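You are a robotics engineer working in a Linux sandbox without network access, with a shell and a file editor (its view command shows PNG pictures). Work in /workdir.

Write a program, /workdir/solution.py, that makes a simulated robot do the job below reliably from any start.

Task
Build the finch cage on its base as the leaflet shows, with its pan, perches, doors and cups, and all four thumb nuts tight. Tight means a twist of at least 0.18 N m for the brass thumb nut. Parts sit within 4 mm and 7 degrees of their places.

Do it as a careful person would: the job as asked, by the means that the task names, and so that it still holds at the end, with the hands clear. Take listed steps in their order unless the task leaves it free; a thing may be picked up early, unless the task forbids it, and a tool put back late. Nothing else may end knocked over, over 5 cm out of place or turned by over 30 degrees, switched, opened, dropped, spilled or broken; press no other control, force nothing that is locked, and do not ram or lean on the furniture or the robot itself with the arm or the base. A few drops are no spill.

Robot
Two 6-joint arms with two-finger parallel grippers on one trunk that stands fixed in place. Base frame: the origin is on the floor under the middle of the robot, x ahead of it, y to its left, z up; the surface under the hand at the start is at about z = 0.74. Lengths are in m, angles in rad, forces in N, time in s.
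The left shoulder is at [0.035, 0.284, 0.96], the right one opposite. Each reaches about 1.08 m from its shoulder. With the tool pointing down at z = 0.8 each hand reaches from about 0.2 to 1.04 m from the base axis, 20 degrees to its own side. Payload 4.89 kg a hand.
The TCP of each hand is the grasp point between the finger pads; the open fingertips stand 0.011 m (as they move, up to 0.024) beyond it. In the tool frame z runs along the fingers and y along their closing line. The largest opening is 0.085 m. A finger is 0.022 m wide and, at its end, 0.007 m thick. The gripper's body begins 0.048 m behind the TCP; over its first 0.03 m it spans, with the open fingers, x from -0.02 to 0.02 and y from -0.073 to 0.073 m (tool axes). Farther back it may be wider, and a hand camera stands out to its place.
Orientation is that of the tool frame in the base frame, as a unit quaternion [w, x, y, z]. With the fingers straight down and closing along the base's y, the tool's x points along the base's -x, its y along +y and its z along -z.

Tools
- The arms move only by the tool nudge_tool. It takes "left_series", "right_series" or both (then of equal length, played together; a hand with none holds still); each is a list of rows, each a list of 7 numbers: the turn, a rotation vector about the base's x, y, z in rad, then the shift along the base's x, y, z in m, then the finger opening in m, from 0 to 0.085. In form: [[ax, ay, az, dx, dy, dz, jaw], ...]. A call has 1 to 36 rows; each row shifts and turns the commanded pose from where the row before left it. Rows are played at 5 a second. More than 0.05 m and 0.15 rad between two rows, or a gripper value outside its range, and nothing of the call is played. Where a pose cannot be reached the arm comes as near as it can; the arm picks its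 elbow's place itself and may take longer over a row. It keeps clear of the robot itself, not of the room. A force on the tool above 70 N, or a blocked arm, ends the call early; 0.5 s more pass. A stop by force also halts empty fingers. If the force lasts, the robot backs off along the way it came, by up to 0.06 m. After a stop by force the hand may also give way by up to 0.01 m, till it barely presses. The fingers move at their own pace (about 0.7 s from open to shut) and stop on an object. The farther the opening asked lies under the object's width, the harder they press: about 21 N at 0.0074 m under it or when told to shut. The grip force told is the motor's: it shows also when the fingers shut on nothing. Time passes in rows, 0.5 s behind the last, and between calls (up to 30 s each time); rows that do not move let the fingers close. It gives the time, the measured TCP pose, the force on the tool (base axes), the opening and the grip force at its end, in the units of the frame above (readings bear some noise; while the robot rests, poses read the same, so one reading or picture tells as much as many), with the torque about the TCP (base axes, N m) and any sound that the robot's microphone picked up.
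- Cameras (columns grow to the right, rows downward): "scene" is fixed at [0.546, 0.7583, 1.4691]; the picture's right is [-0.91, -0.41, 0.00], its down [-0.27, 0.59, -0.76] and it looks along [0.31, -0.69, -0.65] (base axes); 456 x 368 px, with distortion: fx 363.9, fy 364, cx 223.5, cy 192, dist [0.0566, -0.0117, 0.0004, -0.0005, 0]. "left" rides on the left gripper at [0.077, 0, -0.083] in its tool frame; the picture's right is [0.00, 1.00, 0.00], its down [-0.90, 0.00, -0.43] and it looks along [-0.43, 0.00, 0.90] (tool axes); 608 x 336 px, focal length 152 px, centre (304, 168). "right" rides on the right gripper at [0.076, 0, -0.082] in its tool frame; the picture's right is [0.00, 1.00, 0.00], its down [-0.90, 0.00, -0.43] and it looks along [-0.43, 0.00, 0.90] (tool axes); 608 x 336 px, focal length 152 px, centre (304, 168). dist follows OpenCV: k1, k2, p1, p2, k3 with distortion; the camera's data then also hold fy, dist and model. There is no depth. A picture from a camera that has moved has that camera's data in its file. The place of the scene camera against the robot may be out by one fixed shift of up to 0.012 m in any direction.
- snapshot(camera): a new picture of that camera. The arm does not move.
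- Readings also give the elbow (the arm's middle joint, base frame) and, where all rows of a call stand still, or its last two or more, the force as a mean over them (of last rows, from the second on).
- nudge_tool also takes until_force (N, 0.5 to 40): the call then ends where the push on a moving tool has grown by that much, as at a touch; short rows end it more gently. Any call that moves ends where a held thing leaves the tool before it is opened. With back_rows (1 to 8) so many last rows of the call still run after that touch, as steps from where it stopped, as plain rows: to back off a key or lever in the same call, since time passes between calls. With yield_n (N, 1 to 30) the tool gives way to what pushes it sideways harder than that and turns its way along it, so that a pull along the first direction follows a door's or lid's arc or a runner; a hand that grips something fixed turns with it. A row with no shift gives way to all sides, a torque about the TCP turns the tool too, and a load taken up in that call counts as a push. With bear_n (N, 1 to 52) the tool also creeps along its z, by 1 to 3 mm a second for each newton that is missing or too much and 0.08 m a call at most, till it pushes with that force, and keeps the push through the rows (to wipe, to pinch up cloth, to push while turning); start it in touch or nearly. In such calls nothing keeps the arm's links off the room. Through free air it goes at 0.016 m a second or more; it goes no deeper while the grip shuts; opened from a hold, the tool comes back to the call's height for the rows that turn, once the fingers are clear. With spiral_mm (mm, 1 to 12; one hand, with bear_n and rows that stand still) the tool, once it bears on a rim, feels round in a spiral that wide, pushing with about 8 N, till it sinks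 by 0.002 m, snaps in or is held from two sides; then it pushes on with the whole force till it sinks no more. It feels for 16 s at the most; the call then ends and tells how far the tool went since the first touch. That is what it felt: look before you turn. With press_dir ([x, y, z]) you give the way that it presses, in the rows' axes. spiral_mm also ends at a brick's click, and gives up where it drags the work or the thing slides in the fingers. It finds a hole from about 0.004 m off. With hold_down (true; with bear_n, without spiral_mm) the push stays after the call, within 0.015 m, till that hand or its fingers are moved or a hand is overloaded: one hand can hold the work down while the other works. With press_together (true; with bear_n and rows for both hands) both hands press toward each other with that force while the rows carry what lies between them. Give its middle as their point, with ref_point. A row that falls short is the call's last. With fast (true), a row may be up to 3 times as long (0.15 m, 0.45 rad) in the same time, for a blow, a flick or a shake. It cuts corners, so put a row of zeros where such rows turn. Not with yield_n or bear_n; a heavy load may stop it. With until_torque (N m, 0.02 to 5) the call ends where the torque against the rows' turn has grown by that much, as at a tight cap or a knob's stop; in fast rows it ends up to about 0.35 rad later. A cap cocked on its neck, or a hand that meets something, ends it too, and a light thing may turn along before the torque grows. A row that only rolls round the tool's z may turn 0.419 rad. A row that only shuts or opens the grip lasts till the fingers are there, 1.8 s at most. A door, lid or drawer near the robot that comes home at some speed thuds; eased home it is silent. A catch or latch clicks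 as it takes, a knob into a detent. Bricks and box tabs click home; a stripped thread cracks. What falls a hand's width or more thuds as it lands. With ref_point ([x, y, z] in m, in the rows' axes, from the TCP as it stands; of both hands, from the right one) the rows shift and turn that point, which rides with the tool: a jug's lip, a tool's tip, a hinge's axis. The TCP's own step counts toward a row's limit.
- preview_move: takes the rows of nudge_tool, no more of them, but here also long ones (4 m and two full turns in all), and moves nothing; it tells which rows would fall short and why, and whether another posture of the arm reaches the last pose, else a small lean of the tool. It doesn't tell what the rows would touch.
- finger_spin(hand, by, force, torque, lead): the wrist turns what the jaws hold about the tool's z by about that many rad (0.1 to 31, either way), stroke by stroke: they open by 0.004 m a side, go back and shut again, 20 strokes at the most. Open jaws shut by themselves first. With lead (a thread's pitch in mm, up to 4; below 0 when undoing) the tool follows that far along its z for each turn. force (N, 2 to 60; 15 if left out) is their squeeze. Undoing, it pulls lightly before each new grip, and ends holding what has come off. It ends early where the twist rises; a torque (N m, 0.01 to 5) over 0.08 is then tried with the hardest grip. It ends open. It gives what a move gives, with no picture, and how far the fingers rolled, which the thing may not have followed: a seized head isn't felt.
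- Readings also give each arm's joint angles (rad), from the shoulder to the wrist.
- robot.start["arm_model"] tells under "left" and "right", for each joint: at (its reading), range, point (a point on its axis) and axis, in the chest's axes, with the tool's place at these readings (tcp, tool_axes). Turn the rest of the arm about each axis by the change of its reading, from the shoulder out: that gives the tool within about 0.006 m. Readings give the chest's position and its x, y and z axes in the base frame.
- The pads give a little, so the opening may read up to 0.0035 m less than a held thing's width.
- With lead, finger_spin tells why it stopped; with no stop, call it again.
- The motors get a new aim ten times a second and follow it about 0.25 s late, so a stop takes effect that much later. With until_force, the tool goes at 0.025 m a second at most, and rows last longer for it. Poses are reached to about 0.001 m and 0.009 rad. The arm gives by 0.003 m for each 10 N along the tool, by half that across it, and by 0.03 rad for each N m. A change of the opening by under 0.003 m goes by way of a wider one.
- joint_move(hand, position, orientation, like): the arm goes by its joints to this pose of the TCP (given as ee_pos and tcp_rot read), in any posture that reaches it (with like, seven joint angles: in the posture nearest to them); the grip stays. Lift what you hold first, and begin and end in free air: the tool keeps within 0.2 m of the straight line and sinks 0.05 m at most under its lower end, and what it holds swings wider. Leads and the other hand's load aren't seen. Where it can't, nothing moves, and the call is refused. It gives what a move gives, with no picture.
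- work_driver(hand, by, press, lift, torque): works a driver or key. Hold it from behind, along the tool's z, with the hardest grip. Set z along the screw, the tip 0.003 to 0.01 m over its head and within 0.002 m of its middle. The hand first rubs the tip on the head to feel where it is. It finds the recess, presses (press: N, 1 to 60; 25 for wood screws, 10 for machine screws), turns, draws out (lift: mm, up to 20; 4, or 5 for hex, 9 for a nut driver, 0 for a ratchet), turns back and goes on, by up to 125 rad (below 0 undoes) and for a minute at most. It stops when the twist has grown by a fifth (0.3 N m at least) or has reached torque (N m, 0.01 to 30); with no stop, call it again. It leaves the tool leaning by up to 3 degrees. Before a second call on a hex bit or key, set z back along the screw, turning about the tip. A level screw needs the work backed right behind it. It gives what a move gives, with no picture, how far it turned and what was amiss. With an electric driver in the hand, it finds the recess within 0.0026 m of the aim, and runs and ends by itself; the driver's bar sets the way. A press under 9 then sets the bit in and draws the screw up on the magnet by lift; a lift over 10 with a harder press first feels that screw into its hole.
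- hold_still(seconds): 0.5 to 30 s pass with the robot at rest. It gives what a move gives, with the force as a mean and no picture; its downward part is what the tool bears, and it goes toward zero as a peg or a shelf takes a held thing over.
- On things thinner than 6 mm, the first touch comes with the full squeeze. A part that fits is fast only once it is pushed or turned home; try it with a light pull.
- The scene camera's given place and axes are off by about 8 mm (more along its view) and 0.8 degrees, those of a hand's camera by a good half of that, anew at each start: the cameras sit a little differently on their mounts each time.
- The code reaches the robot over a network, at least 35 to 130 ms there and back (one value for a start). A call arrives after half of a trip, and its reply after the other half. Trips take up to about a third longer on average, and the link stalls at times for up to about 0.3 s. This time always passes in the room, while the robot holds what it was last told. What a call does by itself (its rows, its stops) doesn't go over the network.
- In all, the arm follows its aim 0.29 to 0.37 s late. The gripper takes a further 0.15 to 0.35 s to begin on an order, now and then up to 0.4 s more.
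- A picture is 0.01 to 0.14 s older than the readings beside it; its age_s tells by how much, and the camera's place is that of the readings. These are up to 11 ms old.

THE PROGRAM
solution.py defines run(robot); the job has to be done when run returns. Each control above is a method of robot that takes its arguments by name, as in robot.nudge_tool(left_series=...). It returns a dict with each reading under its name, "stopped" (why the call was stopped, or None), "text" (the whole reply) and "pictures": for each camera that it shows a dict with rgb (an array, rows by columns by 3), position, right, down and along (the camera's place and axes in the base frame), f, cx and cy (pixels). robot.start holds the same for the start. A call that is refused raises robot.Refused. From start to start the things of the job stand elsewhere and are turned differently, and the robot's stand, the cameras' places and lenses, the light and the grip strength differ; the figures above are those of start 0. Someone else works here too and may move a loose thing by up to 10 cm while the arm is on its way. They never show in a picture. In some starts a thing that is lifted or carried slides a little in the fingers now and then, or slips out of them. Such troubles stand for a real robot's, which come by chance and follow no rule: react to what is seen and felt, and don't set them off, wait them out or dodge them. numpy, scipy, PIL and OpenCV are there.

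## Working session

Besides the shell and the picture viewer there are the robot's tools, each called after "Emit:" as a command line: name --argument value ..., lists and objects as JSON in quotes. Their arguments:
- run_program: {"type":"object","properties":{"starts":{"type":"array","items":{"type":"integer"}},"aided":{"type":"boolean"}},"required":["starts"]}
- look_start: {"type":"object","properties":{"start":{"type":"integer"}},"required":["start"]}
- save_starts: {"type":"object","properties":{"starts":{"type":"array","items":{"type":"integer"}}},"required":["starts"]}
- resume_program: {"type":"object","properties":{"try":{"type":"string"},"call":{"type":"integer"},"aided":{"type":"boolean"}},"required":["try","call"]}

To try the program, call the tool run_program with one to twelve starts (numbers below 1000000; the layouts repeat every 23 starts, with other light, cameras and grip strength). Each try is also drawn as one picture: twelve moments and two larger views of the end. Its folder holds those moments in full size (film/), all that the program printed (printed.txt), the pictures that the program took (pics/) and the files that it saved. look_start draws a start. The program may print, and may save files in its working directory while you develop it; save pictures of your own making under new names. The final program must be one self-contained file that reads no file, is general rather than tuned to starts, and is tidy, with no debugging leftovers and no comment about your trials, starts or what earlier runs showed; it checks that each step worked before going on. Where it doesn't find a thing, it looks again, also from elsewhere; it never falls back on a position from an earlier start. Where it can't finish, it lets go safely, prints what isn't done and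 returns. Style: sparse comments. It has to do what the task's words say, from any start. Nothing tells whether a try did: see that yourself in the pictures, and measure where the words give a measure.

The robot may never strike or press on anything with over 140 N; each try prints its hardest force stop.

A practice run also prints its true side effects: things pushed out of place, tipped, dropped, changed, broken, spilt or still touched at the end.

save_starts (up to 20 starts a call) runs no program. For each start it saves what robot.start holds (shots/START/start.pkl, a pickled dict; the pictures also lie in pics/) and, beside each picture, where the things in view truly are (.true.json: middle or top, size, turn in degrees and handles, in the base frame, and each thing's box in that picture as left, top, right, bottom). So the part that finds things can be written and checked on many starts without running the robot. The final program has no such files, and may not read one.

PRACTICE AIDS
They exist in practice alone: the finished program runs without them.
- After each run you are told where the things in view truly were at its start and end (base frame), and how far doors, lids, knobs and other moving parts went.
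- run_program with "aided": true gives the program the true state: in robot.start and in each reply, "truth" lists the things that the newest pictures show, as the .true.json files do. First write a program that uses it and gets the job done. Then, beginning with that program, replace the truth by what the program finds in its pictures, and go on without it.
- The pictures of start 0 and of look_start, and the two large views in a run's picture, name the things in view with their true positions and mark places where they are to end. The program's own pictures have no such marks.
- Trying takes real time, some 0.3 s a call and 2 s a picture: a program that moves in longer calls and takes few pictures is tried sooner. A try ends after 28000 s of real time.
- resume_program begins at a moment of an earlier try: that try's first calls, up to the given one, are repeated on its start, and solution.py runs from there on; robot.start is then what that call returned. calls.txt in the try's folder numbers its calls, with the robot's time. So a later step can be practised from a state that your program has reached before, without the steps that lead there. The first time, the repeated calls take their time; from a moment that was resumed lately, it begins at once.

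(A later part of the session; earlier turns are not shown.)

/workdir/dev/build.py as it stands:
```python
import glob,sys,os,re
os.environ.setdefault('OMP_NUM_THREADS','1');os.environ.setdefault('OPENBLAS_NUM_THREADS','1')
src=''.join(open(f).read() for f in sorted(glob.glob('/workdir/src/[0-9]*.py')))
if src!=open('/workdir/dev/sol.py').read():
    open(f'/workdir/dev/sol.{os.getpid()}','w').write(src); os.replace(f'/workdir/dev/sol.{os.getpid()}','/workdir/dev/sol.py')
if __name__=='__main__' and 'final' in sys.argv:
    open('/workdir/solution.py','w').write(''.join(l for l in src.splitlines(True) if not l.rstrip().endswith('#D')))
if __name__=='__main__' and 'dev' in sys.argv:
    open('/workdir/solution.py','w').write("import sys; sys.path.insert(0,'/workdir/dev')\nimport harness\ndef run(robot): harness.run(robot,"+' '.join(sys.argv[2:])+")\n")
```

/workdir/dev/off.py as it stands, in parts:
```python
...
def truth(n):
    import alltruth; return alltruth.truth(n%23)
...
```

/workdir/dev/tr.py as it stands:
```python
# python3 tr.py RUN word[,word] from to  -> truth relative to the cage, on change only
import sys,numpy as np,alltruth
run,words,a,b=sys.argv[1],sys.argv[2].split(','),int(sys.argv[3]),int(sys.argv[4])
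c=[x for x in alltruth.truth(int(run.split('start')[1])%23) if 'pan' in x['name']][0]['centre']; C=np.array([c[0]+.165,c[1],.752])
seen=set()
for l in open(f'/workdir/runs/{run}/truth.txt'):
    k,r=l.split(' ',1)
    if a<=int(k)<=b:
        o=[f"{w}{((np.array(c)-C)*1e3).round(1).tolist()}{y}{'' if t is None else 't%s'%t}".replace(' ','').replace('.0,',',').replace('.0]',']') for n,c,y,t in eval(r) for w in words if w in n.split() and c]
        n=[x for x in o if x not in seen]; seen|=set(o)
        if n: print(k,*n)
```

```bash
cd /workdir; cat src/60_scout.py; cat dev/harness.py
```

```text
# ---------------------------------------------------------------- looking around

LOOKOUTS = [(760, 220, 1090, 20, 0, 0), (660, 300, 1120, 30, -15, 0), (800, 300, 1130, 25, -30, 0)]
# The left camera's places in the cage's frame, with the tool's lean, heading and roll.
TOUR = [(-220, 200, 260, 0, 0, 0), (-220, 160, 195, 55, -15, 0), (-200, 0, 215, 45, -10, 0),
        (-130, 20, 300, 10, -20, -70), (-60, 220, 270, 35, -60, -25), (-60, 130, 320, 25, -20, 75),
        (20, 290, 280, 35, 0, 0), (-20, 480, 265, 25, 0, 0), (-130, 430, 270, 5, 0, 0),
        (-235, 500, 265, 0, 0, 0), (-170, 330, 280, 0, 0, 80)]


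class Scout(Rig):
    """Finds the base and keeps track of the loose parts."""

    def survey(self):
        views = [self.snap(hand) for hand in self.hands]
        for x, y, z, *angles in LOOKOUTS:
            for hand in self.hands:
                self.go(hand, mirrored(mm(x, y, z) @ leaning(*angles), hand.side))
                views.append(self.snap(hand))
            cage, score = find_base(views, self.random)
            log("base", score, at(cage) * 1e3)  #D
            if score > LIKELY:
                break
        else:
            raise Trouble("the cage's base is not to be seen")
        self.cage = cage
        views += self.tour()
        self.cage = calibrate_afresh(views, cage, self.random)
        if agreement(views, FIXTURE, self.cage) < CERTAIN:
            self.cage = calibrate_afresh(views, find_base(views, self.random)[0], self.random)
        log("cage", at(self.cage) * 1e3, rotvec(self.cage) * 1e3, agreement(views, FIXTURE, self.cage))  #D
        learn_board_colour(views, self.cage)
        if doubtful := self.take_stock(views, KIT):
            self.take_stock(views + self.tour(0.03), doubtful)
        self.unseen = []

    def tour(self, scatter=0):
        views = []
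        for hand in self.hands:
            self.park(hand.other)
            for x, y, z, *angles in TOUR:
                tool = self.cage @ mirrored(mm(x, y, z) @ leaning(*angles) @ shift(-at(CAMERA)), hand.side)
                tools = shift(self.random.normal(0, scatter, 3) * (1, 1, 0) - np.outer(range(4), 0.03 * X)) @ tool
                free = np.isfinite(hand.strain(tools)) & (self.world(hand).gaps(hand.balls(tools)).min(1) > 0.012)
                if free.any():
                    self.go(hand, tools[free][0])
                    views.append(self.snap(hand))
        return views

    def take_stock(self, views, kinds):
        """Finds the parts of these kinds in the pictures. Gives the kinds that are left in doubt."""
        scores = {part: 0 for part in self.parts if part.kind in kinds}
        for part in scores:
            part.T = None
        for kind in kinds:
            for find in (in_racks, functools.partial(search, random=self.random)):
                missing = [part for part in scores if part.kind is kind and part.T is None]
                found = find(views, kind, self.cage, self.placed()) if missing else []
                found and log("stock", kind.name, *[show(self, kind, *f) for f in found[:KIT[kind] + 1]])  #D
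                for (score, T), part in zip(found, missing):
                    scores[part], part.T = score, T if score > LIKELY else None
        return list(dict.fromkeys(part.kind for part, score in scores.items() if score < SURE))

    def leads(self, part):
        """Yields a pose (or None) and a point at which to look for a loose part, likeliest first, and
        the score that a find there must reach."""
        kind, last = part.kind, part.T
        if last is not None:
            yield last, kind.centre(last), FAIR
            yield None, kind.centre(last), CERTAIN
        if part.fell_from is not None:
            local = carry(inv(self.cage), part.fell_from[None])
            if any(p.built and p.kind is ROOF for p in self.parts) and (abs(local[0, :2]) < (0.09, 0.125)).all():
                yield None, at(self.cage @ mm(0, 0, ROOF_TOP)) + local[0] * (0.5, 0.5, 0), CERTAIN
            yield None, ground(self.cage, local[:, :2], 10)[0], CERTAIN
        part.T = part.fell_from = None
        found = search(self.tour(0.02), kind, self.cage, self.placed(), self.random)
        log("tour", *[show(self, kind, *f) for f in found[:4]])  #D
        for needed in (CERTAIN, FAIR):
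            for score, T in found[:3]:
                if score > LIKELY:
                    yield T, kind.centre(T), needed

    def look_about(self, kind, near):
        """Pictures of the surroundings of a point, keeping above whatever may lie there."""
        self.unseen = [(np.array([[*near, 0.2, 0.2, min(1.8 * kind.size, 0.13), CLEAR]]), np.eye(4))]
        try:
            return self.look(near + at(rot(Z, range(0, 360, 30)) @ mm(100, 0, 0)), 3)
        finally:
            self.unseen = []

    def locate(self, part):
        """Finds a loose part, and finds it again there in fresh pictures, which it gives."""
        kind, placed = part.kind, self.placed(part)
        for guess, near, needed in self.leads(part):
            for least in (LIKELY, SURE, SURE):
                part.T = guess
                views = self.look_about(kind, near) if guess is None else self.look(kind.points(guess), 2)
                score, T = (0, None) if guess is None else settle(views, kind, guess, placed, 2)
                log("track", kind.name, show(self, kind, score, T))  #D
                doubtful = score < needed + 0.1 or kind in (DOOR, END, NUT) or part.misses
                floor = self.cage @ mm(0, 0, ROOF_TOP * (near[2] - self.cage[2, 3] > POST_TOP * MM))
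                found = search(views, kind, floor, placed, self.random, near) if doubtful else []
                found and log("near", *[show(self, kind, *f) for f in found[:2]])  #D
                stays = score >= needed
                for rival, U in found:
                    if rival > score + (0.15 if stays and norm(kind.centre(U) - near) > 0.025 else 0.03):
                        score, T = rival, U
                if guess is not None and T is not None and norm(kind.centre(T) - near) < 0.008:
                    if score < needed:
                        break
                    part.T = T
                    return views
                if score < least:
                    break
                guess, near, needed = T, kind.centre(T), SURE if score > needed else max(needed, SURE)
        part.T = None
        raise Trouble(f"the {kind.name} is not to be found")

    def confirm(self, hand, part, views):
        """A last look from where the hand starts for the part."""
        view, placed, shape = self.snap(hand), self.placed(part), part.kind.shape
        before = agreement(views, shape, part.T, placed)
        part.T = settle([*views, view], part.kind, part.T, placed, 1)[1]
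        visible = len(shown(view, shape, part.T, placed)) > 0.3 * len(shape.marks)
        log("confirm", before, visible, show(self, part.kind, agreement([view], shape, part.T, placed), part.T))  #D
        if visible and not part.doubted and agreement([view], shape, part.T, placed) < 0.5 * before:
            part.doubted = True
            raise Trouble(f"the {part.kind.name} may have been moved")

    def measure(self, hand, views, caution=1):
        """Updates how the part sits in the fingers. The farther it would have slid, the more evidence that takes."""
        def worth(rival):
            dist, angle = apart(rival[1] @ kind.middle, np.array([T, last]) @ kind.middle)
            stretch = np.mean(8 * dist + 0.3 * angle)
            return rival[0] - caution * (0.025 + min(stretch, 0.1 + 0.2 * stretch))

        log_measure(self, hand, views)  #D
        kind, T, last, placed = hand.held.kind, hand.T @ hand.anchor, hand.T @ hand.grip, self.placed()
        pivot = backed(hand.T, PAD * MM - fingertip(hand.width))
        rock = 0.1 if hand.hold["flat"] else 2
        snug, loose = np.array([0.3, 0.5, 0.3, rock, 0.2 + rock, rock]), np.array([2, 0.5, 2, rock, 3, rock])
        score, best = fit(views, kind, T, placed, snug, pivot, 3)
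        rivals = rival_fits(views, kind, last, placed, loose, pivot, self.random)
        if len(views) > 1 and max(score, *(s for s, _ in rivals)) < CERTAIN:
            sagged = shift(0.018 * (hand.T[2, 1] * hand.T[:3, 1] - Z)) @ last
            rivals += rival_fits(views, kind, sagged, placed, loose, pivot, self.random)
            if kind in (BACK, FRONT):  # a bracket can tip over between the pads
                tipped = rival_fits(views, kind, last, placed, np.array([2, 0.3, 2, 3, 3, 3]), pivot, self.random)
                rivals += [(s - 0.07, U) for s, U in tipped]
        rival, U = max(rivals, key=worth)
        if rival > FAIR and worth((rival, U)) > score:
            others = [view for view in views if view.lens is not hand.lens]
            if credit(others, kind, U, placed) < credit(others, kind, best, placed) + 0.03:
                sight = unit(at(pivot) - at(hand.T @ CAMERA))  # the hand's own camera cannot judge the distance
                U = shift(sight * (sight @ (at(pivot) - at(U @ inv(T) @ pivot)))) @ U
            best = U
        log("inhand", len(views), score, show_slip(pivot, T, best), "SLID" if best is U else "", rival, show_slip(pivot, T, U), show(self, kind, 0, best)[4:])  #D
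        slip = inv(pivot) @ best @ inv(T) @ pivot
        hand.grip = shift(-0.7 * at(slip) * Y) @ inv(hand.T) @ best
        if hand.hold["flat"] and norm(rotvec(slip) * (1, 0, 1)) > 3 * DEG:
            hand.firm = False

    def follow_base(self, views):
        """Notices if the work board has been shifted."""
        placed = [(p.kind.shape.boxes, p.T) for p in self.parts if p.built]
        fits = [refine(views, FIXTURE, self.cage, (2, 2, 0.02, 0.01, 0.01, 0.3), reaches, placed, self.cage)
                for reaches in ((2, 1.5), (12, 8, 5, 3, 2, 1.5))]
        before, *scores = (agreement(views, FIXTURE, T, placed) for T in (self.cage, *fits))
        log("base", before, max(scores), (at(fits[np.argmax(scores)]) - at(self.cage)) * 1e3)  #D
        cage = fits[np.argmax(scores)]
        if max(scores) > max(before + 0.2, SURE) and np.dot(apart(cage, self.cage), (1, 0.12)) > 0.0035:
            change, self.cage = cage @ inv(self.cage), cage
            for part in self.parts:
                part.T = None if part.T is None else change @ part.T

    def watch(self, hand, poses):
        """Sends the other hand to look at the held part along the closing line, out of the way of these poses."""
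        points = hand.held.kind.points(hand.T @ hand.grip)
        shunned = points.mean(0) + (hand.T @ rot(Y, range(0, 180, 45)))[:, :3, 0]
        self.aim(hand.other, points, shunned, np.array([hand.T, *poses]))

    def snap_both(self):
        return [self.snap(hand) for hand in self.hands]
# development wrapper: logging, checkpoints, resume
import build,sol,pickle,glob,time,os,traceback
from sol import *
cv2.setNumThreads(1)
F=None; NOW=[0.0]; CALLS=[0]; QUIET=False
def fmt(a):
    if isinstance(a,(float,np.floating)): return f'{a:.2f}'
    if isinstance(a,np.ndarray): return fmt(float(a)) if a.ndim==0 else '['+' '.join(f'{v:.1f}' for v in a.ravel())+']'
    return str(a)
def log(*a): print(f'{CALLS[0]}',*map(fmt,a),file=F,flush=True)
def log_move(s,h,path,rep,opt):
    if QUIET: return
    C=s.cage if s.cage is not None else np.eye(4)
    extra=[l[:160] for l in rep.get('text','').split('\n') if l and not l.startswith(('hardest','left_','right_','chest','time_s','left joints','right joints','stopped'))]
    st=rep['stopped']; st='' if not st else 'F!' if 'force on the tool changed' in st else 'T!' if 'torque grew' in st else 'STOP '+st[15:100]
    log('  mv',f"{NOW[0]:.0f}s",h.name[0],len(path)-1,''.join(k[0]+k[-5:][0]+str(v) for k,v in opt.items() if k!='yield_n'),at(inv(C)@h.T)*1e3,'e',(at(h.T)-at(path[-1]))*1e3,apart(h.T,path[-1])[1]/DEG,'F',h.force,f'w{h.width*1e3:.1f}',st,*['NOTE '+e for e in extra])
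    if h.held and TRUTH:
        D=[t for t in TRUTH if h.held.kind.name.split()[0] in t['name'].split() and t.get('centre')]; m=boxmid(h.held.kind,h.T@h.grip)
        if D:
            c=carry(inv(h.T),np.array([min(D,key=lambda t:norm(m-t['centre']))['centre']]))[0]*1e3; k=(id(h.held),h.name)
            if INH.get('k')==k and 2.2<norm(c-INH['c'])<40: log('MOVED in hand',c-INH['c'],'down is',-h.T[2,:3]); INH['c']=c
            if INH.get('k')!=k and norm(carry(h.T,c[None]*MM)[0]-m)<.02 and len(path)>3: INH.update(k=k,c=c)
    if h.held and not INH.get('f') : INH['f']=1; log('gripforce',rep[h.name+'_gripper_force'])
TRUTH=[]; INH={}
def boxmid(kind,T):
    B=kind.shape.boxes; return carry(T,((B[:,:3]-B[:,3:6]).min(0)+(B[:,:3]+B[:,3:6]).max(0))[None]/2)[0]
def err(kind,T):
    D=[boxmid(kind,T)-t['centre'] for t in TRUTH if kind.name.split()[0] in t['name'].split() and t.get('centre')]
    return 'E'+str((min(D,key=norm)*1e3).round().astype(int).tolist()) if D else ''
def show_slip(pivot,T,U):
    D=inv(pivot)@U@inv(T)@pivot; return fmt(np.r_[at(D)*1e3,rotvec(D)/DEG])
def log_measure(s,h,views):
    if not QUIET: pickle.dump(dict(call=CALLS[0],hand=h.name,T=h.T,width=h.width,views=[(v.call,v.balls) for v in views],state=state(s),truth=list(TRUTH)),open('meas.pkl','ab'))
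_snap=Rig.snap
def snap(s,h):
    v=_snap(s,h); v.call=CALLS[0]; return v
Rig.snap=snap
def show(s,kind,score,T): return '-' if T is None else f"{score:.2f}{(kind.centre(inv(s.cage)@T)*1e3).round().astype(int).tolist()}t{np.arccos(min(1,T[2,2]))/DEG:.0f}{err(kind,T)}".replace(' ','')
def show_grip(s,g,T): return f"at{fmt(at(g['held'])*1e3)} z{fmt(g['held'][:3,2])} skew{apart(g['tool'],g['held'])[1]/DEG:.0f} open{g['opening']*1e3:.0f} world z{fmt((T@g['tool'])[:3,2])} x{fmt((T@g['tool'])[:3,0])}"
class Enough(BaseException): pass
UNTIL=[None]; LIMIT=[1e9]; DONE=[-1]; GUARD=[130]
def state(b):
    P=b.parts; ix=lambda p: None if p is None else P.index(p)
    return dict(calls=CALLS[0],cage=b.cage,parts=[{k:v for k,v in vars(p).items() if k!='kind'} for p in P],seats=[(ix(s.part),s.done,s.proud) for s in b.seats],
        hands=[(h.jaw,h.lens.mount,h.lens.board,ix(h.held),h.grip,h.hold,h.anchor) for h in b.hands])
def restore(b,d):
    P=b.parts; b.cage=d['cage']; b.unseen=[]; CALLS[0]=d['calls']
    for p,v in zip(P,d['parts']): vars(p).update(v)
    for s,(i,done,proud) in zip(b.seats,d['seats']): s.part=None if i is None else P[i]; s.done=done; s.proud=proud; s.felt=True
    for h,v in zip(b.hands,d['hands']): h.jaw,h.lens.mount,h.lens.board,i,h.grip,h.hold,h.anchor=v; h.held=None if i is None else P[i]; h.firm=h.hold is not None and h.hold['firm']
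CK={}
def key(b): return (round(NOW[0],1),*np.r_[at(b.hands[0].T),at(b.hands[1].T)].round(3))
def checkpoint(b,seats):
    log('==',seats[0].name,f'{NOW[0]:.0f}s cpu{time.process_time():.0f}',time.strftime('%H:%M'))
    if not QUIET:
        CK[CALLS[0]]=(key(b),state(b)); pickle.dump(CK,open('ck.pkl','wb'))
    if sum(s.done for s in b.seats)>DONE[0] and not QUIET: DONE[0]=sum(s.done for s in b.seats); LIMIT[0]=CALLS[0]+GUARD[0]+90*(seats[0].kind is NUT)
    if UNTIL[0] and UNTIL[0] in seats[0].name: raise Enough
for n in ('log','log_measure','show_slip','log_move','show','show_grip','checkpoint'): setattr(sol,n,globals()[n])
class Spy:
    def __init__(s,r): s.r=r; s.start=dict(r.start); s.Refused=r.Refused
    def __getattr__(s,n):
        def call(**kw):
            CALLS[0]+=1; rep=getattr(s.r,n)(**kw); NOW[0]=rep.get('time_s',NOW[0])
            if CALLS[0]>LIMIT[0]: log('GUARD'); raise Enough
            if rep.get('truth'): TRUTH[:]=rep['truth']; print(CALLS[0],[(t['name'],t.get('centre'),t.get('yaw'),t.get('tilt')) for t in rep['truth']],file=open('truth.txt','a'))
            return rep
        return call
def shorten(b,quick):
    tighten=b.tighten
    def short(seat):
        play=b.play
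        if quick==1 and sum(s.done for s in b.seats if s.thread)==3: return tighten(seat)
        n=[0]
        def p(*a,**k):
            r=play(*a,**k)
            if k.get('fast') and k.get('until_torque'): n[0]+=1; return n[0]>1
            return r
        b.play=p; b.twist_tight=lambda *a: True
        try: tighten(seat)
        finally: b.play=play; del b.twist_tight
        seat.proud=.0052; seat.part.T=b.target(seat); return True
    b.tighten=short
def butter(b,names):
    # practice only: opens the fingers during a carry, to exercise the recovery
    names=list(names); play=b.play; r=np.random.default_rng(len(os.getcwd())+int(os.getcwd().split('start')[-1]))
    def p(h,path,jaws=None,**k):
        n=[n for n in names if h.held and n in h.held.kind.name and not h.other.held and not k and jaws is not None and len(path)>6]
        if not n or getattr(h.held,'dropped',0): return play(h,path,jaws,**k)
        names.remove(n[0]); h.held.dropped=1; i=int(r.uniform(.15,.6)*len(path)); j=h.jaw; LIMIT[0]+=80
        log('DROP',n[0],i,len(path)); play(h,path[:i+2],[j]*i+[h.width+.012]*2)
        return play(h,[h.T],j)
    b.play=p
def onward(b):
    for step in list(b.steps):
        b.steps=[step]
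        try: b.build()
        except (Trouble,Enough) as t:
            log('GIVEUP',t); LIMIT[0]=CALLS[0]+GUARD[0]
            if step[0].kind in (POST,BACK,FRONT,ROOF) or UNTIL[0] and UNTIL[0] in step[0].name: raise
            b.withdraw()
def run(robot,until=None,resume=None,then=None,guard=130,quick=False,drops=None):
    global F
    F=open('log.txt','w'); UNTIL[0]=until; GUARD[0]=guard; robot=Spy(robot)
    if resume and 'left_ee_pos' not in robot.start: robot.start=robot.hold_still(seconds=0.5); extra=1
    else: extra=0
    b=Builder(robot)
    if quick: shorten(b,quick)
    if drops: butter(b,drops[int(os.getcwd().split('start')[-1])].split()); then=then or onward
    try:
        try:
            if resume: restore(b,pickle.load(open(f'/workdir/runs/{resume[0]}/ck.pkl','rb'))[resume[1]][1]); CALLS[0]+=extra
            else: b.survey()
            if then: then(b)
            else: b.build()
        except Trouble as t: log('GIVEUP',t)
        b.withdraw()
    except Enough: pass
    except Exception: log('CRASH',traceback.format_exc())
    import resource
    log('END',f'{NOW[0]:.0f}s cpu{time.process_time():.0f} mem{resource.getrusage(0).ru_maxrss//1024}','missing',[s.name for s in b.seats if not s.done][:2])
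```

```bash
cd /workdir; sed -n 450,520p runs/027_start61/log.txt | cut -c1-200; cd dev; python3 tr.py 027_start61 "post front" 400 460 | cut -c1-250 | head -30
```

```text
389 meet [-182.3 10.7 140.2] [-0.0 -0.6 -0.8] at[0.0 29.1 53.5] z[0.0 -0.7 -0.7] skew0 open28 world z[0.6 0.8 -0.3] x[0.1 -0.4 -0.9]
390   mv 812s l 16  [-183.7 11.2 139.6] e [-1.4 0.5 -0.6] 0.31 F [-0.1 -0.4 0.3] w60.3 
391   mv 819s r 28  [-222.3 -50.9 166.9] e [2.7 -1.5 -2.6] 0.42 F [0.4 -0.1 -0.4] w59.9 
393 inhand 2 0.55 [-0.3 -0.1 0.1 -1.0 0.7 1.8]  0.60 [-2.0 0.1 0.3 -4.1 -2.7 0.7] [-186,1,129]t33E[-1,-1,-1]
393 meet [-183.7 11.2 139.6] [-0.1 -0.6 -0.8] at[0.0 29.1 53.5] z[0.0 -0.7 -0.7] skew0 open28 world z[0.6 0.8 -0.3] x[0.1 -0.4 -0.9]
395   mv 830s r 41  [-237.2 -67.0 150.6] e [0.4 0.2 1.4] 0.18 F [0.5 -0.6 -1.2] w28.0 
396 inhand 3 0.57 [-0.1 -0.2 -0.2 -2.0 0.5 1.7]  0.61 [-0.5 -0.1 -0.3 -3.5 0.3 1.3] [-187,1,130]t33E[-1,0,-1]
397   mv 834s r 10 uf4 [-207.4 -29.2 134.9] e [1.0 -0.2 -0.8] 0.30 F [0.2 0.6 0.7] w28.0 
398   mv 835s r 1  [-207.4 -29.2 135.0] e [0.0 0.0 0.1] 0.63 F [-0.8 -0.7 0.3] w14.5 
399   mv 837s l 1  [-183.6 11.0 139.6] e [0.0 -0.1 -0.1] 0.43 F [0.0 0.0 0.8] w71.9 
400   mv 839s l 5  [-181.6 39.1 181.5] e [-0.9 -0.3 0.9] 0.10 F [-0.8 -0.3 0.7] w71.9 
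401   mv 842s l 11  [-239.5 327.6 307.6] e [0.4 -2.0 -1.2] 0.37 F [0.0 0.8 -0.6] w71.9 
401 put left door right tool z [0.7 0.0 -0.7] x [-0.7 -0.0 -0.7]
402   mv 844s r 11  [-155.0 44.8 164.7] e [-0.6 -0.2 -0.1] 0.31 F [-0.3 0.0 0.3] w13.9 
403   mv 848s l 11  [-89.8 127.7 222.9] e [1.9 2.4 1.0] 0.27 F [-0.7 0.5 0.0] w60.0 
405 inhand 2 0.33 [6.4 -0.1 5.1 0.1 -19.8 0.0] SLID 0.57 [6.4 -0.1 5.1 0.1 -19.8 0.0] [-123,44,142]t20E[2,0,-4]
405 base 0.68 0.71 [-0.2 -0.8 -0.0]
406   mv 853s r 13 uf3 [-95.8 44.8 163.2] e [-3.9 0.1 -0.3] 0.83 F [0.1 -1.1 -0.9] w13.9 F!
407   mv 854s r 1  [-94.3 45.0 164.5] e [-2.4 0.3 1.0] 0.58 F [-8.0 -1.0 1.2] w13.9 
408   mv 855s r 17 uf2.5 [-95.1 45.4 162.3] e [-3.2 0.7 18.8] 0.66 F [-2.7 0.5 0.2] w13.9 F!
408 probe 0 -2.76 [-73,45,130]t1E[0,0,-4]
409   mv 856s r 1  [-94.9 45.3 165.2] e [0.2 -0.1 -0.1] 0.11 F [-3.2 0.6 -2.1] w13.9 
410   mv 857s r 1 uf3 [-94.9 45.2 165.4] e [-3.0 1.6 1.9] 0.75 F [-1.9 -0.2 -0.6] w13.9 F!
411   mv 858s r 1  [-94.6 44.6 165.2] e [-2.7 1.0 1.7] 0.24 F [-8.7 0.3 1.6] w13.9 
412   mv 862s r 17 uf2.5 [-93.9 43.6 148.2] e [-2.0 -0.0 4.7] 0.67 F [-5.5 -0.8 -0.6] w13.9 F!
412 probe 1 11.34 [-72,44,116]t1E[0,0,-4]
413   mv 863s r 2  [-93.6 43.9 164.3] e [0.3 0.3 -0.2] 0.20 F [-4.4 0.5 -2.9] w13.9 
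414   mv 864s r 1 uf3 [-94.5 44.3 163.8] e [-2.6 -1.5 0.3] 0.69 F [-4.2 0.4 -0.1] w13.9 F!
415   mv 865s r 1  [-93.3 45.3 164.7] e [-1.4 -0.5 1.2] 0.38 F [-7.4 -1.6 0.7] w13.9 
416   mv 866s r 17 uf2.5 [-94.6 45.9 160.3] e [-2.7 0.1 16.8] 0.39 F [-4.0 -1.7 -1.3] w13.9 F!
416 probe 2 -0.76 [-73,46,128]t0E[0,0,-4]
417   mv 867s r 1  [-94.6 46.7 164.6] e [0.0 0.8 0.1] 0.26 F [-3.7 0.3 -2.5] w13.9 
418   mv 868s r 1 uf3 [-94.7 46.4 164.8] e [-2.8 1.7 1.3] 0.64 F [-2.4 0.3 -0.6] w13.9 F!
419   mv 869s r 1  [-94.1 46.1 165.3] e [-2.2 1.4 1.8] 0.42 F [-8.4 1.1 2.8] w13.9 
420   mv 873s r 17 uf2.5 [-94.8 44.3 146.9] e [-2.9 -0.4 3.4] 0.28 F [-5.2 -0.1 -0.6] w13.9 F!
420 probe 3 12.64 [-73,44,114]t0E[0,0,-4]
421   mv 874s r 2  [-93.9 44.7 164.7] e [0.9 0.4 0.2] 0.11 F [-4.4 0.3 -1.6] w13.9 
422   mv 876s r 3  [-147.2 44.3 174.9] e [-0.3 -0.5 0.3] 0.26 F [0.0 0.1 0.6] w13.9 
424 inhand 2 0.51 [-0.2 0.0 -0.2 0.0 0.1 0.0]  0.57 [-1.3 -1.0 4.3 -0.1 0.6 0.0] [-127,45,144]t20E[-1,0,0]
424 base 0.70 0.71 [0.5 -0.3 -0.0]
425   mv 880s r 11 uf3 [-98.4 43.7 154.2] e [0.5 -0.9 0.4] 0.22 F [0.6 0.2 -0.9] w13.9 
426   mv 881s r 1  [-99.0 45.0 152.6] e [-0.1 0.4 -1.2] 0.28 F [-0.2 0.0 -0.1] w13.9 
427   mv 884s r 15 uf2.5 [-99.0 44.7 142.2] e [-0.2 0.1 8.4] 0.28 F [-0.4 0.1 -0.6] w13.9 F!
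427 probe 4 7.64 [-70,45,120]t1E[-1,0,0]
428   mv 885s r 2  [-98.8 44.4 154.9] e [0.2 -0.3 0.1] 0.00 F [0.1 -0.1 0.4] w13.9 
429   mv 886s r 1 uf3 [-97.4 44.6 153.4] e [-0.7 0.0 -0.4] 0.36 F [-2.1 0.7 -0.1] w13.9 
430   mv 887s r 1  [-97.3 44.9 153.3] e [-0.6 0.3 -0.5] 0.22 F [-3.8 -0.3 -0.3] w13.9 
431   mv 889s r 15 uf2.5 [-97.5 45.0 144.6] e [-0.9 0.4 10.8] 0.12 F [-0.8 0.2 1.0] w13.9 F!
431 probe 5 5.24 [-68,45,122]t0E[-2,0,1]
432   mv 890s r 2  [-97.5 44.9 154.7] e [0.0 -0.1 -0.1] 0.00 F [-0.3 -0.2 -0.7] w13.9 
433   mv 891s r 1 uf3 [-97.5 42.1 153.8] e [0.2 -0.3 -0.0] 0.22 F [0.5 -0.4 -0.3] w13.9 
434   mv 894s r 16 uf2.5 [-97.8 42.1 144.6] e [-0.1 -0.3 10.8] 0.21 F [0.0 0.6 0.9] w13.9 F!
434 probe 6 5.24 [-69,42,122]t0E[-1,0,1]
435   mv 895s r 2  [-97.9 41.8 154.9] e [-0.1 -0.3 0.1] 0.11 F [-0.4 0.3 0.1] w13.9 
436   mv 896s r 2 uf3 [-97.4 46.4 153.2] e [0.4 -0.4 -0.6] 0.21 F [0.2 0.7 -0.5] w13.9 
437   mv 897s r 1  [-97.7 47.4 154.3] e [0.1 0.6 0.5] 0.37 F [-0.1 -0.3 0.0] w13.9 
438   mv 900s r 16 uf2.5 [-98.1 47.3 144.6] e [-0.4 0.5 10.8] 0.12 F [0.0 -0.2 0.4] w13.9 F!
438 probe 7 5.25 [-69,48,122]t0E[-1,0,1]
439   mv 901s r 2  [-98.1 47.1 154.5] e [0.0 -0.2 -0.3] 0.15 F [0.4 -0.1 -0.3] w13.9 
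440   mv 902s r 1 uf3 [-98.8 44.1 154.6] e [0.1 0.6 0.8] 0.12 F [0.3 -0.1 -0.6] w13.9 
441   mv 903s r 1  [-98.6 42.4 153.4] e [0.3 -1.1 -0.4] 0.35 F [-0.2 0.3 0.0] w13.9 
442   mv 907s r 16 uf2.5 [-98.7 44.0 134.5] e [0.2 0.5 0.7] 0.14 F [-0.6 -1.1 -0.3] w13.9 
442 probe 8 15.34 [-69,44,112]t0E[-2,0,1]
443   mv 910s r 9 uf4 [-98.6 44.7 92.4] e [-0.2 0.6 1.6] 0.21 F [0.8 0.1 1.0] w13.9 F!
443 left -0.44 True
444   mv 911s r 1  [-98.6 44.7 92.4] e [0.0 0.0 0.0] 0.00 F [-0.3 0.5 0.7] w24.9 
445   mv 913s r 5  [-134.4 43.7 128.1] e [-0.3 -0.6 0.4] 0.00 F [0.0 0.5 0.3] w24.9 
447 check left door 0.58 [-0.4 0.8 -0.4] [-0.2 -3.0 0.6] [-68,45,71]t0E[-1,1,1]
447 == right door 913s cpu107 02:41
448   mv 917s r 16  [-239.7 -430.2 308.4] e [1.1 0.2 -0.7] 0.13 F [-0.1 0.8 -0.3] w24.9 
449   mv 920s l 11  [-75.9 171.9 48.2] e [0.1 -0.4 -0.7] 0.15 F [-0.1 0.6 -0.5] w60.0 
```

```bash
cd /workdir; cat src/70_handle.py; sed -n 130,253p src/50_rig.py
```

```text
# ---------------------------------------------------------------- handling

SQUEEZE, RELEASE = 0.012, 0.011
RELAY_COST, FAR_SEAT_COST = 5, 0.8
MEETING_POINTS = np.array([(-185, 0, 130), (-175, 0, 210), (-160, 0, 300)]) * MM
MEETING_TURNS = leaning(*grid((10, 35, 60, 85, 105), range(-120, 31, 25), range(0, 360, 30)).T)


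def stages_to_take(T, grips):
    return [(T, grips["opening"]), (T, grips["width"]), (backed(T, APPROACH / 2), grips["opening"]),
            (backed(T, APPROACH), grips["opening"])]


def stages_to_leave(T, width):
    return [(T, width), *[(backed(T, share * APPROACH), width + RELEASE) for share in (0, 0.5, 1)]]


class Handler(Scout):
    """Gets a part into a hand in such a way that it can be built in."""

    def target(self, seat):
        return (seat.host.part.T @ inv(seat.host.T) if seat.host else self.cage) @ seat.T @ shift(seat.proud * Z)

    def berths(self, hand, part, seat, tools, widths, reserve=1):
        """The cost of building the part in, for each tool pose on it and each of its twins."""
        T, width, R = self.target(seat) @ part.kind.twins @ tools[:, None], widths[:, None], self.cage[:3, :3]
        stages = stages_to_leave(T, width) + [(shift(R @ seat.hover) @ T, width)]
        stages += [(shift(-run * R @ seat.way) @ T, width) for run in np.arange(seat.run + 0.004, 0.01, -0.03)]
        if part.kind is NUT:
            stages += [(about(at(self.target(seat)), rot(Z, -angle)) @ T, width + RELEASE) for angle in (30, 60)]
        return hand.effort(stages, self.world(hand, part, other_at=hand.other.rest), reserve)

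    def building_costs(self, part, seats):
        """For each hand, the cost of building the part in with each of its grips."""
        grips = part.kind.grips
        firm = grips[grips["firm"]]
        costs = {hand: np.full(len(grips), np.inf) for hand in self.hands}
        for hand in self.hands:
            costs[hand][grips["firm"]] = np.min([self.berths(hand, part, seat, firm["held"], firm["width"]).min(1)
                                                 + FAR_SEAT_COST * k for k, seat in enumerate(seats)], 0)
        return costs

    def meetings(self, giver, part, hold, width, wishes):
        """Yields ways for the other hand to take the part: the giver's pose, a grip and a twin."""
        kind, taker = part.kind, giver.other
        grips = kind.grips
        straight = apart(grips["tool"], grips["held"])[1] < 0.01
        index, twin = np.nonzero(np.outer(straight & np.isfinite(wishes), np.ones(len(kind.twins))))
        cost, tools = (wishes + grips["cost"])[index], hold @ kind.twins[twin] @ grips["tool"][index]
        if not len(index):
            return
        fingers = Solids([], [gripper_balls(T, jaw) for T, jaw in stages_to_leave(np.eye(4), width)[:3]])
        room = np.min([fingers.gaps(gripper_balls(T, jaws)).min(1) for T, jaws in stages_to_take(tools, grips[index])], 0)
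        cost = np.where(room > 0.0035, cost + 0.012 / np.maximum(room, 0.0035), np.inf)
        world = Solids(self.placed(part))
        places = shift(carry(self.cage, MEETING_POINTS))[:, None] @ mirrored(MEETING_TURNS, giver.side)
        places = np.array([giver.T, *places.reshape(-1, 4, 4) @ shift(-kind.centre(hold))])
        ease = giver.effort(stages_to_leave(places, width)[1::2], world) + 3 * places[:, 2, 3]
        ease[world.gaps(moved_balls(places @ hold, thinned(kind.balls, 50))).min(1) < 0.025] = np.inf
        ease[0] += -1 if giver.held and cdist(at(places[:1]), at(places[1:])).min() < 0.005 else np.inf
        places, ease = places[np.isfinite(ease)], ease[np.isfinite(ease)]
        for batch in np.array_split(np.argsort(cost)[:min(np.isfinite(cost).sum(), 90)], 3):
            total = cost[batch, None] + ease + taker.strain(places @ tools[batch, None])
            for row in np.argsort(total.min(1, initial=np.inf)):
                k, best = batch[row], np.argsort(total[row])[:20]
                stages = stages_to_take(places[best] @ tools[k], grips[index[k]])
                fits = np.isfinite(total[row, best] + taker.effort(stages, world))
                for place in places[best[fits]]:
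                    if arms_apart(giver, place, taker, place @ tools[k]):
                        yield place, grips[index[k]], kind.twins[twin[k]]
                        break

    def relay(self, giver, part, hold, width, costs, passes):
        """The first of so many hand-overs that end in a grip fit for building, or None."""
        if passes == 1:
            return next(self.meetings(giver, part, hold, width, costs[giver.other]), None)
        ways = self.meetings(giver, part, hold, width, self.random.uniform(0, 0.5, len(part.kind.grips)))
        for place, grip, twin in itertools.islice(ways, 8):
            if self.relay(giver.other, part, inv(grip["held"]), grip["width"], costs, 1):
                return place, grip, twin
        return None

    def plan_pick(self, part, costs, reserve):
        """The cost, hand, grip and twin with which to pick a loose part up, or None."""
        grips, options = part.kind.grips, []
        T = part.T @ part.kind.twins @ grips["tool"][:, None]
        stages = stages_to_take(T, grips[:, None]) + [(shift(0.04 * Z) @ T, grips["width"][:, None])]
        toll = grips["cost"][:, None] + 20 * (part.kind is POST) * norm((at(T) - part.kind.centre(part.T))[..., :2])
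        for hand in self.hands:
            cost = hand.effort(stages, self.world(hand, part, other_at=hand.other.rest), reserve) + toll
            for miss in part.misses:
                dist, angle = apart(T, miss)
                cost += 1.5 * np.exp(-dist / 0.02 - angle / 0.5)
            total = cost.min(1) + np.minimum(costs[hand], RELAY_COST)
            options += [(total[k], hand, k, cost[k].argmin()) for k in np.flatnonzero(np.isfinite(total))]
        options.sort(key=lambda option: option[0])
        for passes, count in ((1, 8), (2, 3), (0, 0)):  # last resort: lay it down better
            for rank, (cost, hand, k, twin) in enumerate(options):
                if np.isfinite(costs[hand][k]) or not passes or rank < count and self.relay(
                        hand, part, inv(grips[k]["held"]), grips[k]["width"], costs, passes):
                    return cost, hand, grips[k], part.kind.twins[twin]
        return None

    def close_on(self, hand, part, tool, grip):
        """From just before it, takes hold of the part; backs off if that fails."""
        start = hand.T
        self.feel(hand, tool, 4, 0.005)
        if apart(hand.T, tool)[0] < 0.003:
            self.set_jaw(hand, grip["width"] - SQUEEZE)
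            leeway = 0.004 + 0.03 * apart(grip["tool"], grip["held"])[1]
            if feels_like(hand.width, grip["width"]) and hand.width < grip["width"] + leeway:
                off = inv(hand.T) @ tool
                hand.held, hand.hold, hand.firm = part, grip, grip["firm"]
                hand.grip = hand.anchor = twist(np.r_[at(off) * (1, 0, 1), rotvec(off) * Y]) @ inv(grip["held"])
                return
            self.set_jaw(hand, grip["opening"])
        part.misses.append(tool)
        self.slide(hand, start, 0.01)
        raise Trouble(f"the fingers did not get hold of the {part.kind.name}")

    def let_go(self, hand):
        hand.held = None
        self.set_jaw(hand, hand.width + RELEASE)
        self.slide(hand, backed(hand.T, APPROACH), 0.012)

    def pick_up(self, seats):
        loose = [part for part in self.parts if part.kind is seats[0].kind and not part.built]
        part = min(loose, key=lambda p: (p.fell_from is None, p.T is None, len(p.misses) // 2,
                                         0 if p.T is None else norm(at(p.T) - at(self.target(seats[0])))))
        views = self.locate(part)
        seats.sort(key=lambda seat: norm(at(part.T) - at(self.target(seat))))
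        costs = self.building_costs(part, seats)
        plan = self.plan_pick(part, costs, 1) or self.plan_pick(part, costs, 0.3)
        if plan is None:
            part.misses += [np.eye(4)] * 2
            raise Trouble(f"no hand can get at the {part.kind.name}")
        _, hand, grip, twin = plan
        log("pick", part.kind.name, hand.name, plan[0], show_grip(self, grip, part.T @ twin))  #D
        self.park(hand.other)
        self.go(hand, backed(part.T @ twin @ grip["tool"], APPROACH), grip["opening"])
        self.confirm(hand, part, views)
        self.close_on(hand, part, part.T @ twin @ grip["tool"], grip)
        self.lift(hand)
        return hand

    def lift(self, hand):
        """Raises the held part till it is free, but not into anything above it."""
        lifts = shift(np.arange(0.04, 0.19, 0.005)[:, None] * Z) @ hand.T
        gaps = self.world(hand).gaps(hand.balls(lifts), 0.012)
        passable = np.isfinite(hand.strain(lifts)) & (gaps > np.minimum(np.maximum.accumulate(gaps) - 0.005, 0.001)).all(1)
        log("lift", np.cumprod(passable).sum(), gaps.min(1)[::2] * 1e3)  #D
        self.slide(hand, lifts[np.where(np.cumprod(passable), gaps.min(1), -1).argmax()], 0.008)

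    def hand_over(self, giver, seats):
        part, taker = giver.held, giver.other
        costs = self.building_costs(part, seats)
        for attempt in range(3):
            plan = (self.relay(giver, part, giver.grip, giver.width, costs, 1)
                    or self.relay(giver, part, giver.grip, giver.width, costs, 2))
            if plan is None:
                self.set_down(giver)
                raise Trouble(f"the {part.kind.name} could not be passed on")
            place, grip, twin = plan
            log("meet", at(inv(self.cage) @ place) * 1e3, place[:3, 2], show_grip(self, grip, place @ giver.grip @ twin))  #D
            if attempt and np.allclose(place, giver.T):
                break
            self.park(taker)
            self.go(giver, place)
            self.watch(giver, [])
            views = self.snap_both()
            self.measure(giver, views)
        self.go(taker, backed(giver.T @ giver.grip @ twin @ grip["tool"], APPROACH), grip["opening"])
        self.measure(giver, [*views, self.snap(taker)])
        self.close_on(taker, part, giver.T @ giver.grip @ twin @ grip["tool"], grip)
        self.let_go(giver)
        self.park(giver)
        return taker

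    def set_down(self, hand, anyhow=True):
        """Lays the held part on a free patch of the work board or, failing that and if it must, where it is."""
        part, world = hand.held, self.world(hand)
        xy = self.random.uniform((-0.21, -0.4), (0.1, 0.4), (1500, 2))
        spots = part.kind.resting(self.cage, xy, self.random, part.kind.rests)
        spots = spots @ self.random.choice(part.kind.lookalikes, len(xy)) @ self.random.choice(part.kind.twins, len(xy))
        lowest = carry(inv(self.cage) @ spots, part.kind.balls[:, :3])[..., 2].min(1)
        tools = shift((0.003 - lowest)[:, None] * Z) @ spots @ inv(hand.grip)
        above = shift(0.035 * Z) @ tools
        cost = hand.effort(stages_to_leave(tools, hand.width) + [(above, hand.width)], world)
        cost += 30 * part.kind.centre(tools @ hand.grip)[:, 2] - spots[:, 2, 2] + 3 * norm(xy - MEETING_POINTS[0, :2])
        cost[world.gaps(moved_balls(above @ hand.grip, part.kind.balls), 0.04).min(1) < 0.033] = np.inf
        if np.isfinite(cost.min()):
            self.go(hand, above[cost.argmin()])
        elif not anyhow:
            return
        self.feel(hand, shift(-0.3 * Z) @ hand.T, 3, 0.005)
        part.T, part.fell_from = None, part.kind.centre(hand.T @ hand.grip)
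        self.let_go(hand)


def arms_apart(one, T, other, U):
    a, b = (h.body(backed(V, np.array([0, APPROACH])), 0.05) for h, V in ((one, T), (other, U)))
    pairs = ((a[:, -len(ARM_RADII):], b), (b[:, -len(ARM_RADII):], a))
    return all(Solids([], body).gaps(arm).min() > 0.018 for arm, body in pairs)
    heading, dip, far, roll = grid(range(-160, 161, 20), (15, 30, 45, 60, 80), (1, 1.25, 1.55, 2), (0, -60, 60)).T
    aim = leaning(90 - dip, heading) @ rot(Z, roll)
    sight, distance = aim[:, :3, 2], far * max(0.125, 1.6 * norm(points - centre).max())
    places = centre - sight * distance[:, None]
    tools = shift(places) @ aim @ rot(Y, 7) @ shift(-at(CAMERA))
    face = np.sqrt(((sight @ np.linalg.inv(np.cov(points.T) + 0.012**2 * np.eye(3))) * sight).sum(1))
    travel = abs(solve_arm(hand.side, tools)[0] - solve_arm(hand.side, hand.T)[0]).max(1)
    worth = face / face.max() * np.where(dip < 20, 0.7, 1) / far / (1 + 0.2 * travel + 0.3 * hand.strain(tools))
    for eye in eyes:
        worth *= np.clip(norm(np.cross(sight, unit(centre - eye))) / 0.85, 0.05, 1)
    ways = []
    for batch in np.array_split(np.argsort(-worth), 32):
        if worth[batch[0]] > max([way[0] for way in ways], default=0):
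            gaps = [world.gaps(hand.body(tools[batch], jaw)).min(1) for jaw in (hand.width, AJAR)]
            for k in batch[np.minimum(*gaps) > MARGIN + 0.002]:
                ways.append((worth[k] * (1 - screens.hide(places[k], points).mean()) ** 2, tools[k]))
    return sorted([way for way in ways if way[0] > 0], key=lambda way: -way[0])


class Rig:
    """The two arms and their cameras among the things that they have to keep clear of."""

    def __init__(self, robot):
        self.robot = robot
        self.hands = left, right = Hand("left"), Hand("right")
        left.other, right.other = right, left
        self.cage = None
        self.unseen = [(np.array([[1, 0, 0.7, 0.45, 0.9, 0.2, 0]]), np.eye(4))]  # where unfound things may stand
        self.parts = [Part(kind) for kind, count in KIT.items() for _ in range(count)]
        self.random = np.random.default_rng(0)
        for hand in self.hands:
            hand.read(robot.start)

    def placed(self, *without):
        skip = [*without, *(hand.held for hand in self.hands)]
        fixed = [] if self.cage is None else [(FIXTURE.boxes, self.cage), (LEAFLET.boxes, self.cage @ LEAFLET_POSE)]
        return fixed + [(p.kind.shape.boxes, p.T) for p in self.parts if p.T is not None and p not in skip]

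    def world(self, hand, *without, other_at=None):
        other = hand.other
        placed = [(TRUNK, np.eye(4)), *self.unseen, *self.placed(*without)]
        return Solids(placed, other.balls(other.T if other_at is None else other_at))

    def play(self, hand, path, jaws=None, **options):
        """Takes the hand through these poses, one a row. Tells whether it stopped early."""
        path = np.array([hand.T, *path])
        jaws = np.clip(np.broadcast_to(hand.jaw if jaws is None else jaws, len(path) - 1), 0, OPEN)
        series = np.c_[rotvec(path[1:] @ inv(path[:-1])), np.diff(at(path), axis=0), jaws].round(7)
        hand.jaw = float(jaws[-1])
        for rows in np.array_split(series, -(-len(series) // 36)):
            try:
                reply = self.robot.nudge_tool(**{hand.name + "_series": rows.tolist()}, **options)
            except self.robot.Refused as refusal:
                raise Trouble(f"a move was refused ({refusal})") from refusal
            for each in self.hands:
                each.read(reply)
            if reply["stopped"]:
                break
        log_move(self, hand, path, reply, options)  #D
        for each in self.hands:
            if each.held and not feels_like(each.width, each.hold["width"]):
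                part, each.held = each.held, None
                part.T, part.fell_from = None, part.kind.centre(each.T @ each.grip)
                self.set_jaw(each, each.width + RELEASE)
                raise Trouble(f"the {part.kind.name} slipped out of the fingers")
        return bool(reply["stopped"])

    def travel(self, hand, goal, jaw=None):
        """Moves through free air if there is a way, with the narrower of the two openings meanwhile."""
        jaw = hand.jaw if jaw is None else jaw
        rows = route(hand, goal, hand.width if hand.held else min(jaw, hand.jaw), self.world(hand), self.random)
        if rows is None:
            return False
        rows = [hand.T] * int(jaw < hand.jaw) + [*rows, rows[-1]]
        stopped = self.play(hand, rows, [min(jaw, hand.jaw)] * (len(rows) - 1) + [jaw])
        dist, angle = apart(hand.T, goal)
        if stopped or dist > 0.01 or angle > 0.06:
            raise Trouble(f"the {hand.name} hand was held up on its way")
        return True

    def go(self, hand, goal, jaw=None):
        if not self.travel(hand, goal, jaw):
            if hand.other.held or not (self.travel(hand.other, hand.other.rest) and self.travel(hand, goal, jaw)):
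                raise Trouble(f"the {hand.name} hand has no free way")

    def park(self, hand):
        if apart(hand.T, hand.rest)[0] > 0.012:
            self.go(hand, hand.rest)

    def slide(self, hand, goal, step=0.02, **options):
        """Moves in a line, as far as the arm reaches."""
        path = between(hand.T, goal, step, 0.08)
        return self.play(hand, path[:max(1, np.cumprod(np.isfinite(hand.strain(path, 0))).sum())], **options)

    def feel(self, hand, goal, force, step=0.003):
        """Moves in a line till something is touched. Tells whether it was."""
        return self.slide(hand, goal, step, until_force=force, yield_n=30)

    def set_jaw(self, hand, jaw):
        self.play(hand, [hand.T], jaw)

    def snap(self, hand):
        picture = self.robot.snapshot(camera=hand.name)["pictures"][hand.name]
        return View(picture, hand.lens, np.vstack([h.body(h.T, h.width) for h in self.hands]))

    def aim(self, hand, points, eyes=(), other_at=None):
        """Sends the hand to look at the points. Tells whether it found a place to do so."""
        screens = Solids(self.placed(), hand.other.body(hand.other.T, hand.other.width))
        ways = viewpoints(hand, points, eyes, self.world(hand, other_at=other_at), screens)
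        return any(self.travel(hand, tool, AJAR) for _, tool in ways[:6:2])

    def look(self, points, count):
        side = np.sign(carry(inv(self.cage), points)[:, 1].mean() + self.cage[1, 3] / 2 + 1e-6)
        views = []
        for hand in sorted(self.hands, key=lambda hand: hand.side != side):
            if len(views) < count:
                self.park(hand.other)
            while len(views) < count and self.aim(hand, points, [at(view.T) for view in views]):
                views.append(self.snap(hand))
        return views


def feels_like(opening, width):
    return opening > max(width - 0.005, 0.2 * width)
```

```bash
cd /workdir/dev; cat tr.py; python3 - <<E
import ast
for l in open('../runs/027_start61/truth.txt'):
    n,r=l.split(' ',1); n=int(n)
    if 392<=n<=448:
        T=ast.literal_eval(r)
        print(n,[(t[0][:12],[round(x*1e3,1) for x in t[1]],t[2],t[3]) for t in T if ('door' in t[0] and t[1][2]>.8) or t[0].startswith('front')])
E
grep -n MOVED ../runs/027_start61/log.txt
```

```text
# python3 tr.py RUN word[,word] from to  -> truth relative to the cage, on change only
import sys,numpy as np,alltruth
run,words,a,b=sys.argv[1],sys.argv[2].split(','),int(sys.argv[3]),int(sys.argv[4])
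c=[x for x in alltruth.truth(int(run.split('start')[1])%23) if 'pan' in x['name']][0]['centre']; C=np.array([c[0]+.165,c[1],.752])
seen=set()
for l in open(f'/workdir/runs/{run}/truth.txt'):
    k,r=l.split(' ',1)
    if a<=int(k)<=b:
        o=[f"{w}{((np.array(c)-C)*1e3).round(1).tolist()}{y}{'' if t is None else 't%s'%t}".replace(' ','').replace('.0,',',').replace('.0]',']') for n,c,y,t in eval(r) for w in words if w in n.split() and c]
        n=[x for x in o if x not in seen]; seen|=set(o)
        if n: print(k,*n)
392 [('sliding mesh', [671.0, 44.0, 877.0], -33.0, 34)]
393 [('sliding mesh', [671.0, 44.0, 877.0], -33.0, 34)]
394 [('sliding mesh', [671.0, 44.0, 877.0], -33.0, 34)]
395 [('sliding mesh', [671.0, 44.0, 877.0], -33.0, 34)]
396 [('sliding mesh', [671.0, 44.0, 877.0], -33.0, 34)]
397 [('sliding mesh', [671.0, 44.0, 877.0], -33.0, 34)]
398 [('sliding mesh', [671.0, 44.0, 877.0], -33.0, 34)]
399 [('sliding mesh', [671.0, 44.0, 877.0], -33.0, 35)]
400 [('sliding mesh', [671.0, 44.0, 877.0], -33.0, 35)]
401 [('sliding mesh', [671.0, 44.0, 877.0], -33.0, 35)]
402 [('sliding mesh', [726.0, 95.0, 893.0], -90.0, 3)]
403 [('sliding mesh', [726.0, 95.0, 893.0], -90.0, 3)]
404 [('sliding mesh', [726.0, 95.0, 893.0], -90.0, 3)]
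405 [('sliding mesh', [726.0, 95.0, 893.0], -90.0, 3)]
406 [('sliding mesh', [777.0, 95.0, 886.0], -89.0, 17)]
407 [('sliding mesh', [778.0, 96.0, 887.0], -90.0, 17)]
408 [('sliding mesh', [777.0, 96.0, 885.0], -90.0, 17)]
409 [('sliding mesh', [777.0, 96.0, 888.0], -90.0, 17)]
410 [('sliding mesh', [777.0, 96.0, 888.0], -90.0, 17)]
411 [('sliding mesh', [778.0, 95.0, 888.0], -90.0, 17)]
412 [('sliding mesh', [778.0, 94.0, 871.0], -90.0, 18)]
413 [('sliding mesh', [778.0, 94.0, 887.0], -90.0, 17)]
414 [('sliding mesh', [777.0, 95.0, 887.0], -90.0, 17)]
415 [('sliding mesh', [779.0, 96.0, 887.0], -90.0, 17)]
416 [('sliding mesh', [778.0, 97.0, 883.0], -90.0, 17)]
417 [('sliding mesh', [778.0, 97.0, 888.0], -90.0, 17)]
418 [('sliding mesh', [778.0, 97.0, 888.0], -90.0, 17)]
419 [('sliding mesh', [778.0, 97.0, 888.0], -90.0, 17)]
420 [('sliding mesh', [777.0, 95.0, 870.0], -90.0, 17)]
421 [('sliding mesh', [778.0, 95.0, 888.0], -90.0, 17)]
422 [('sliding mesh', [725.0, 95.0, 898.0], -89.0, 17)]
423 [('sliding mesh', [725.0, 95.0, 898.0], -89.0, 17)]
424 [('sliding mesh', [725.0, 95.0, 898.0], -89.0, 17)]
425 [('sliding mesh', [783.0, 94.0, 883.0], -90.0, 3)]
426 [('sliding mesh', [782.0, 96.0, 882.0], -90.0, 3)]
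427 [('sliding mesh', [782.0, 96.0, 871.0], -90.0, 3)]
428 [('sliding mesh', [782.0, 95.0, 884.0], -90.0, 3)]
429 [('sliding mesh', [784.0, 96.0, 882.0], -90.0, 3)]
430 [('sliding mesh', [784.0, 96.0, 882.0], -90.0, 3)]
431 [('sliding mesh', [784.0, 96.0, 873.0], -90.0, 3)]
432 [('sliding mesh', [784.0, 96.0, 884.0], -90.0, 3)]
433 [('sliding mesh', [784.0, 93.0, 883.0], -90.0, 3)]
434 [('sliding mesh', [783.0, 93.0, 873.0], -90.0, 3)]
435 [('sliding mesh', [783.0, 93.0, 884.0], -90.0, 3)]
436 [('sliding mesh', [784.0, 97.0, 882.0], -90.0, 3)]
437 [('sliding mesh', [783.0, 99.0, 883.0], -90.0, 3)]
438 [('sliding mesh', [783.0, 98.0, 873.0], -90.0, 3)]
439 [('sliding mesh', [783.0, 98.0, 883.0], -90.0, 3)]
440 [('sliding mesh', [782.0, 95.0, 884.0], -90.0, 3)]
441 [('sliding mesh', [783.0, 93.0, 882.0], -90.0, 3)]
442 [('sliding mesh', [783.0, 95.0, 863.0], -90.0, 3)]
443 [('sliding mesh', [783.0, 95.0, 821.0], -90.0, 3)]
444 [('sliding mesh', [783.0, 95.0, 821.0], -90.0, 3)]
445 [('sliding mesh', [783.0, 95.0, 821.0], -90.0, 3)]
446 [('sliding mesh', [783.0, 95.0, 821.0], -90.0, 3)]
447 [('sliding mesh', [783.0, 95.0, 821.0], -90.0, 3)]
448 [('sliding mesh', [783.0, 95.0, 821.0], -90.0, 3)]
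151:144 MOVED in hand [-5.3 -0.2 -12.8] down is [-0.3 -0.0 1.0]
232:211 MOVED in hand [-1.0 -1.1 -1.9] down is [0.5 0.0 0.9]
247:222 MOVED in hand [-1.1 -1.2 -1.6] down is [0.5 -0.0 0.9]
344:302 MOVED in hand [-1.4 -0.3 3.8] down is [0.4 -0.0 0.9]
372:324 MOVED in hand [-1.0 0.3 5.9] down is [0.4 -0.0 0.9]
```

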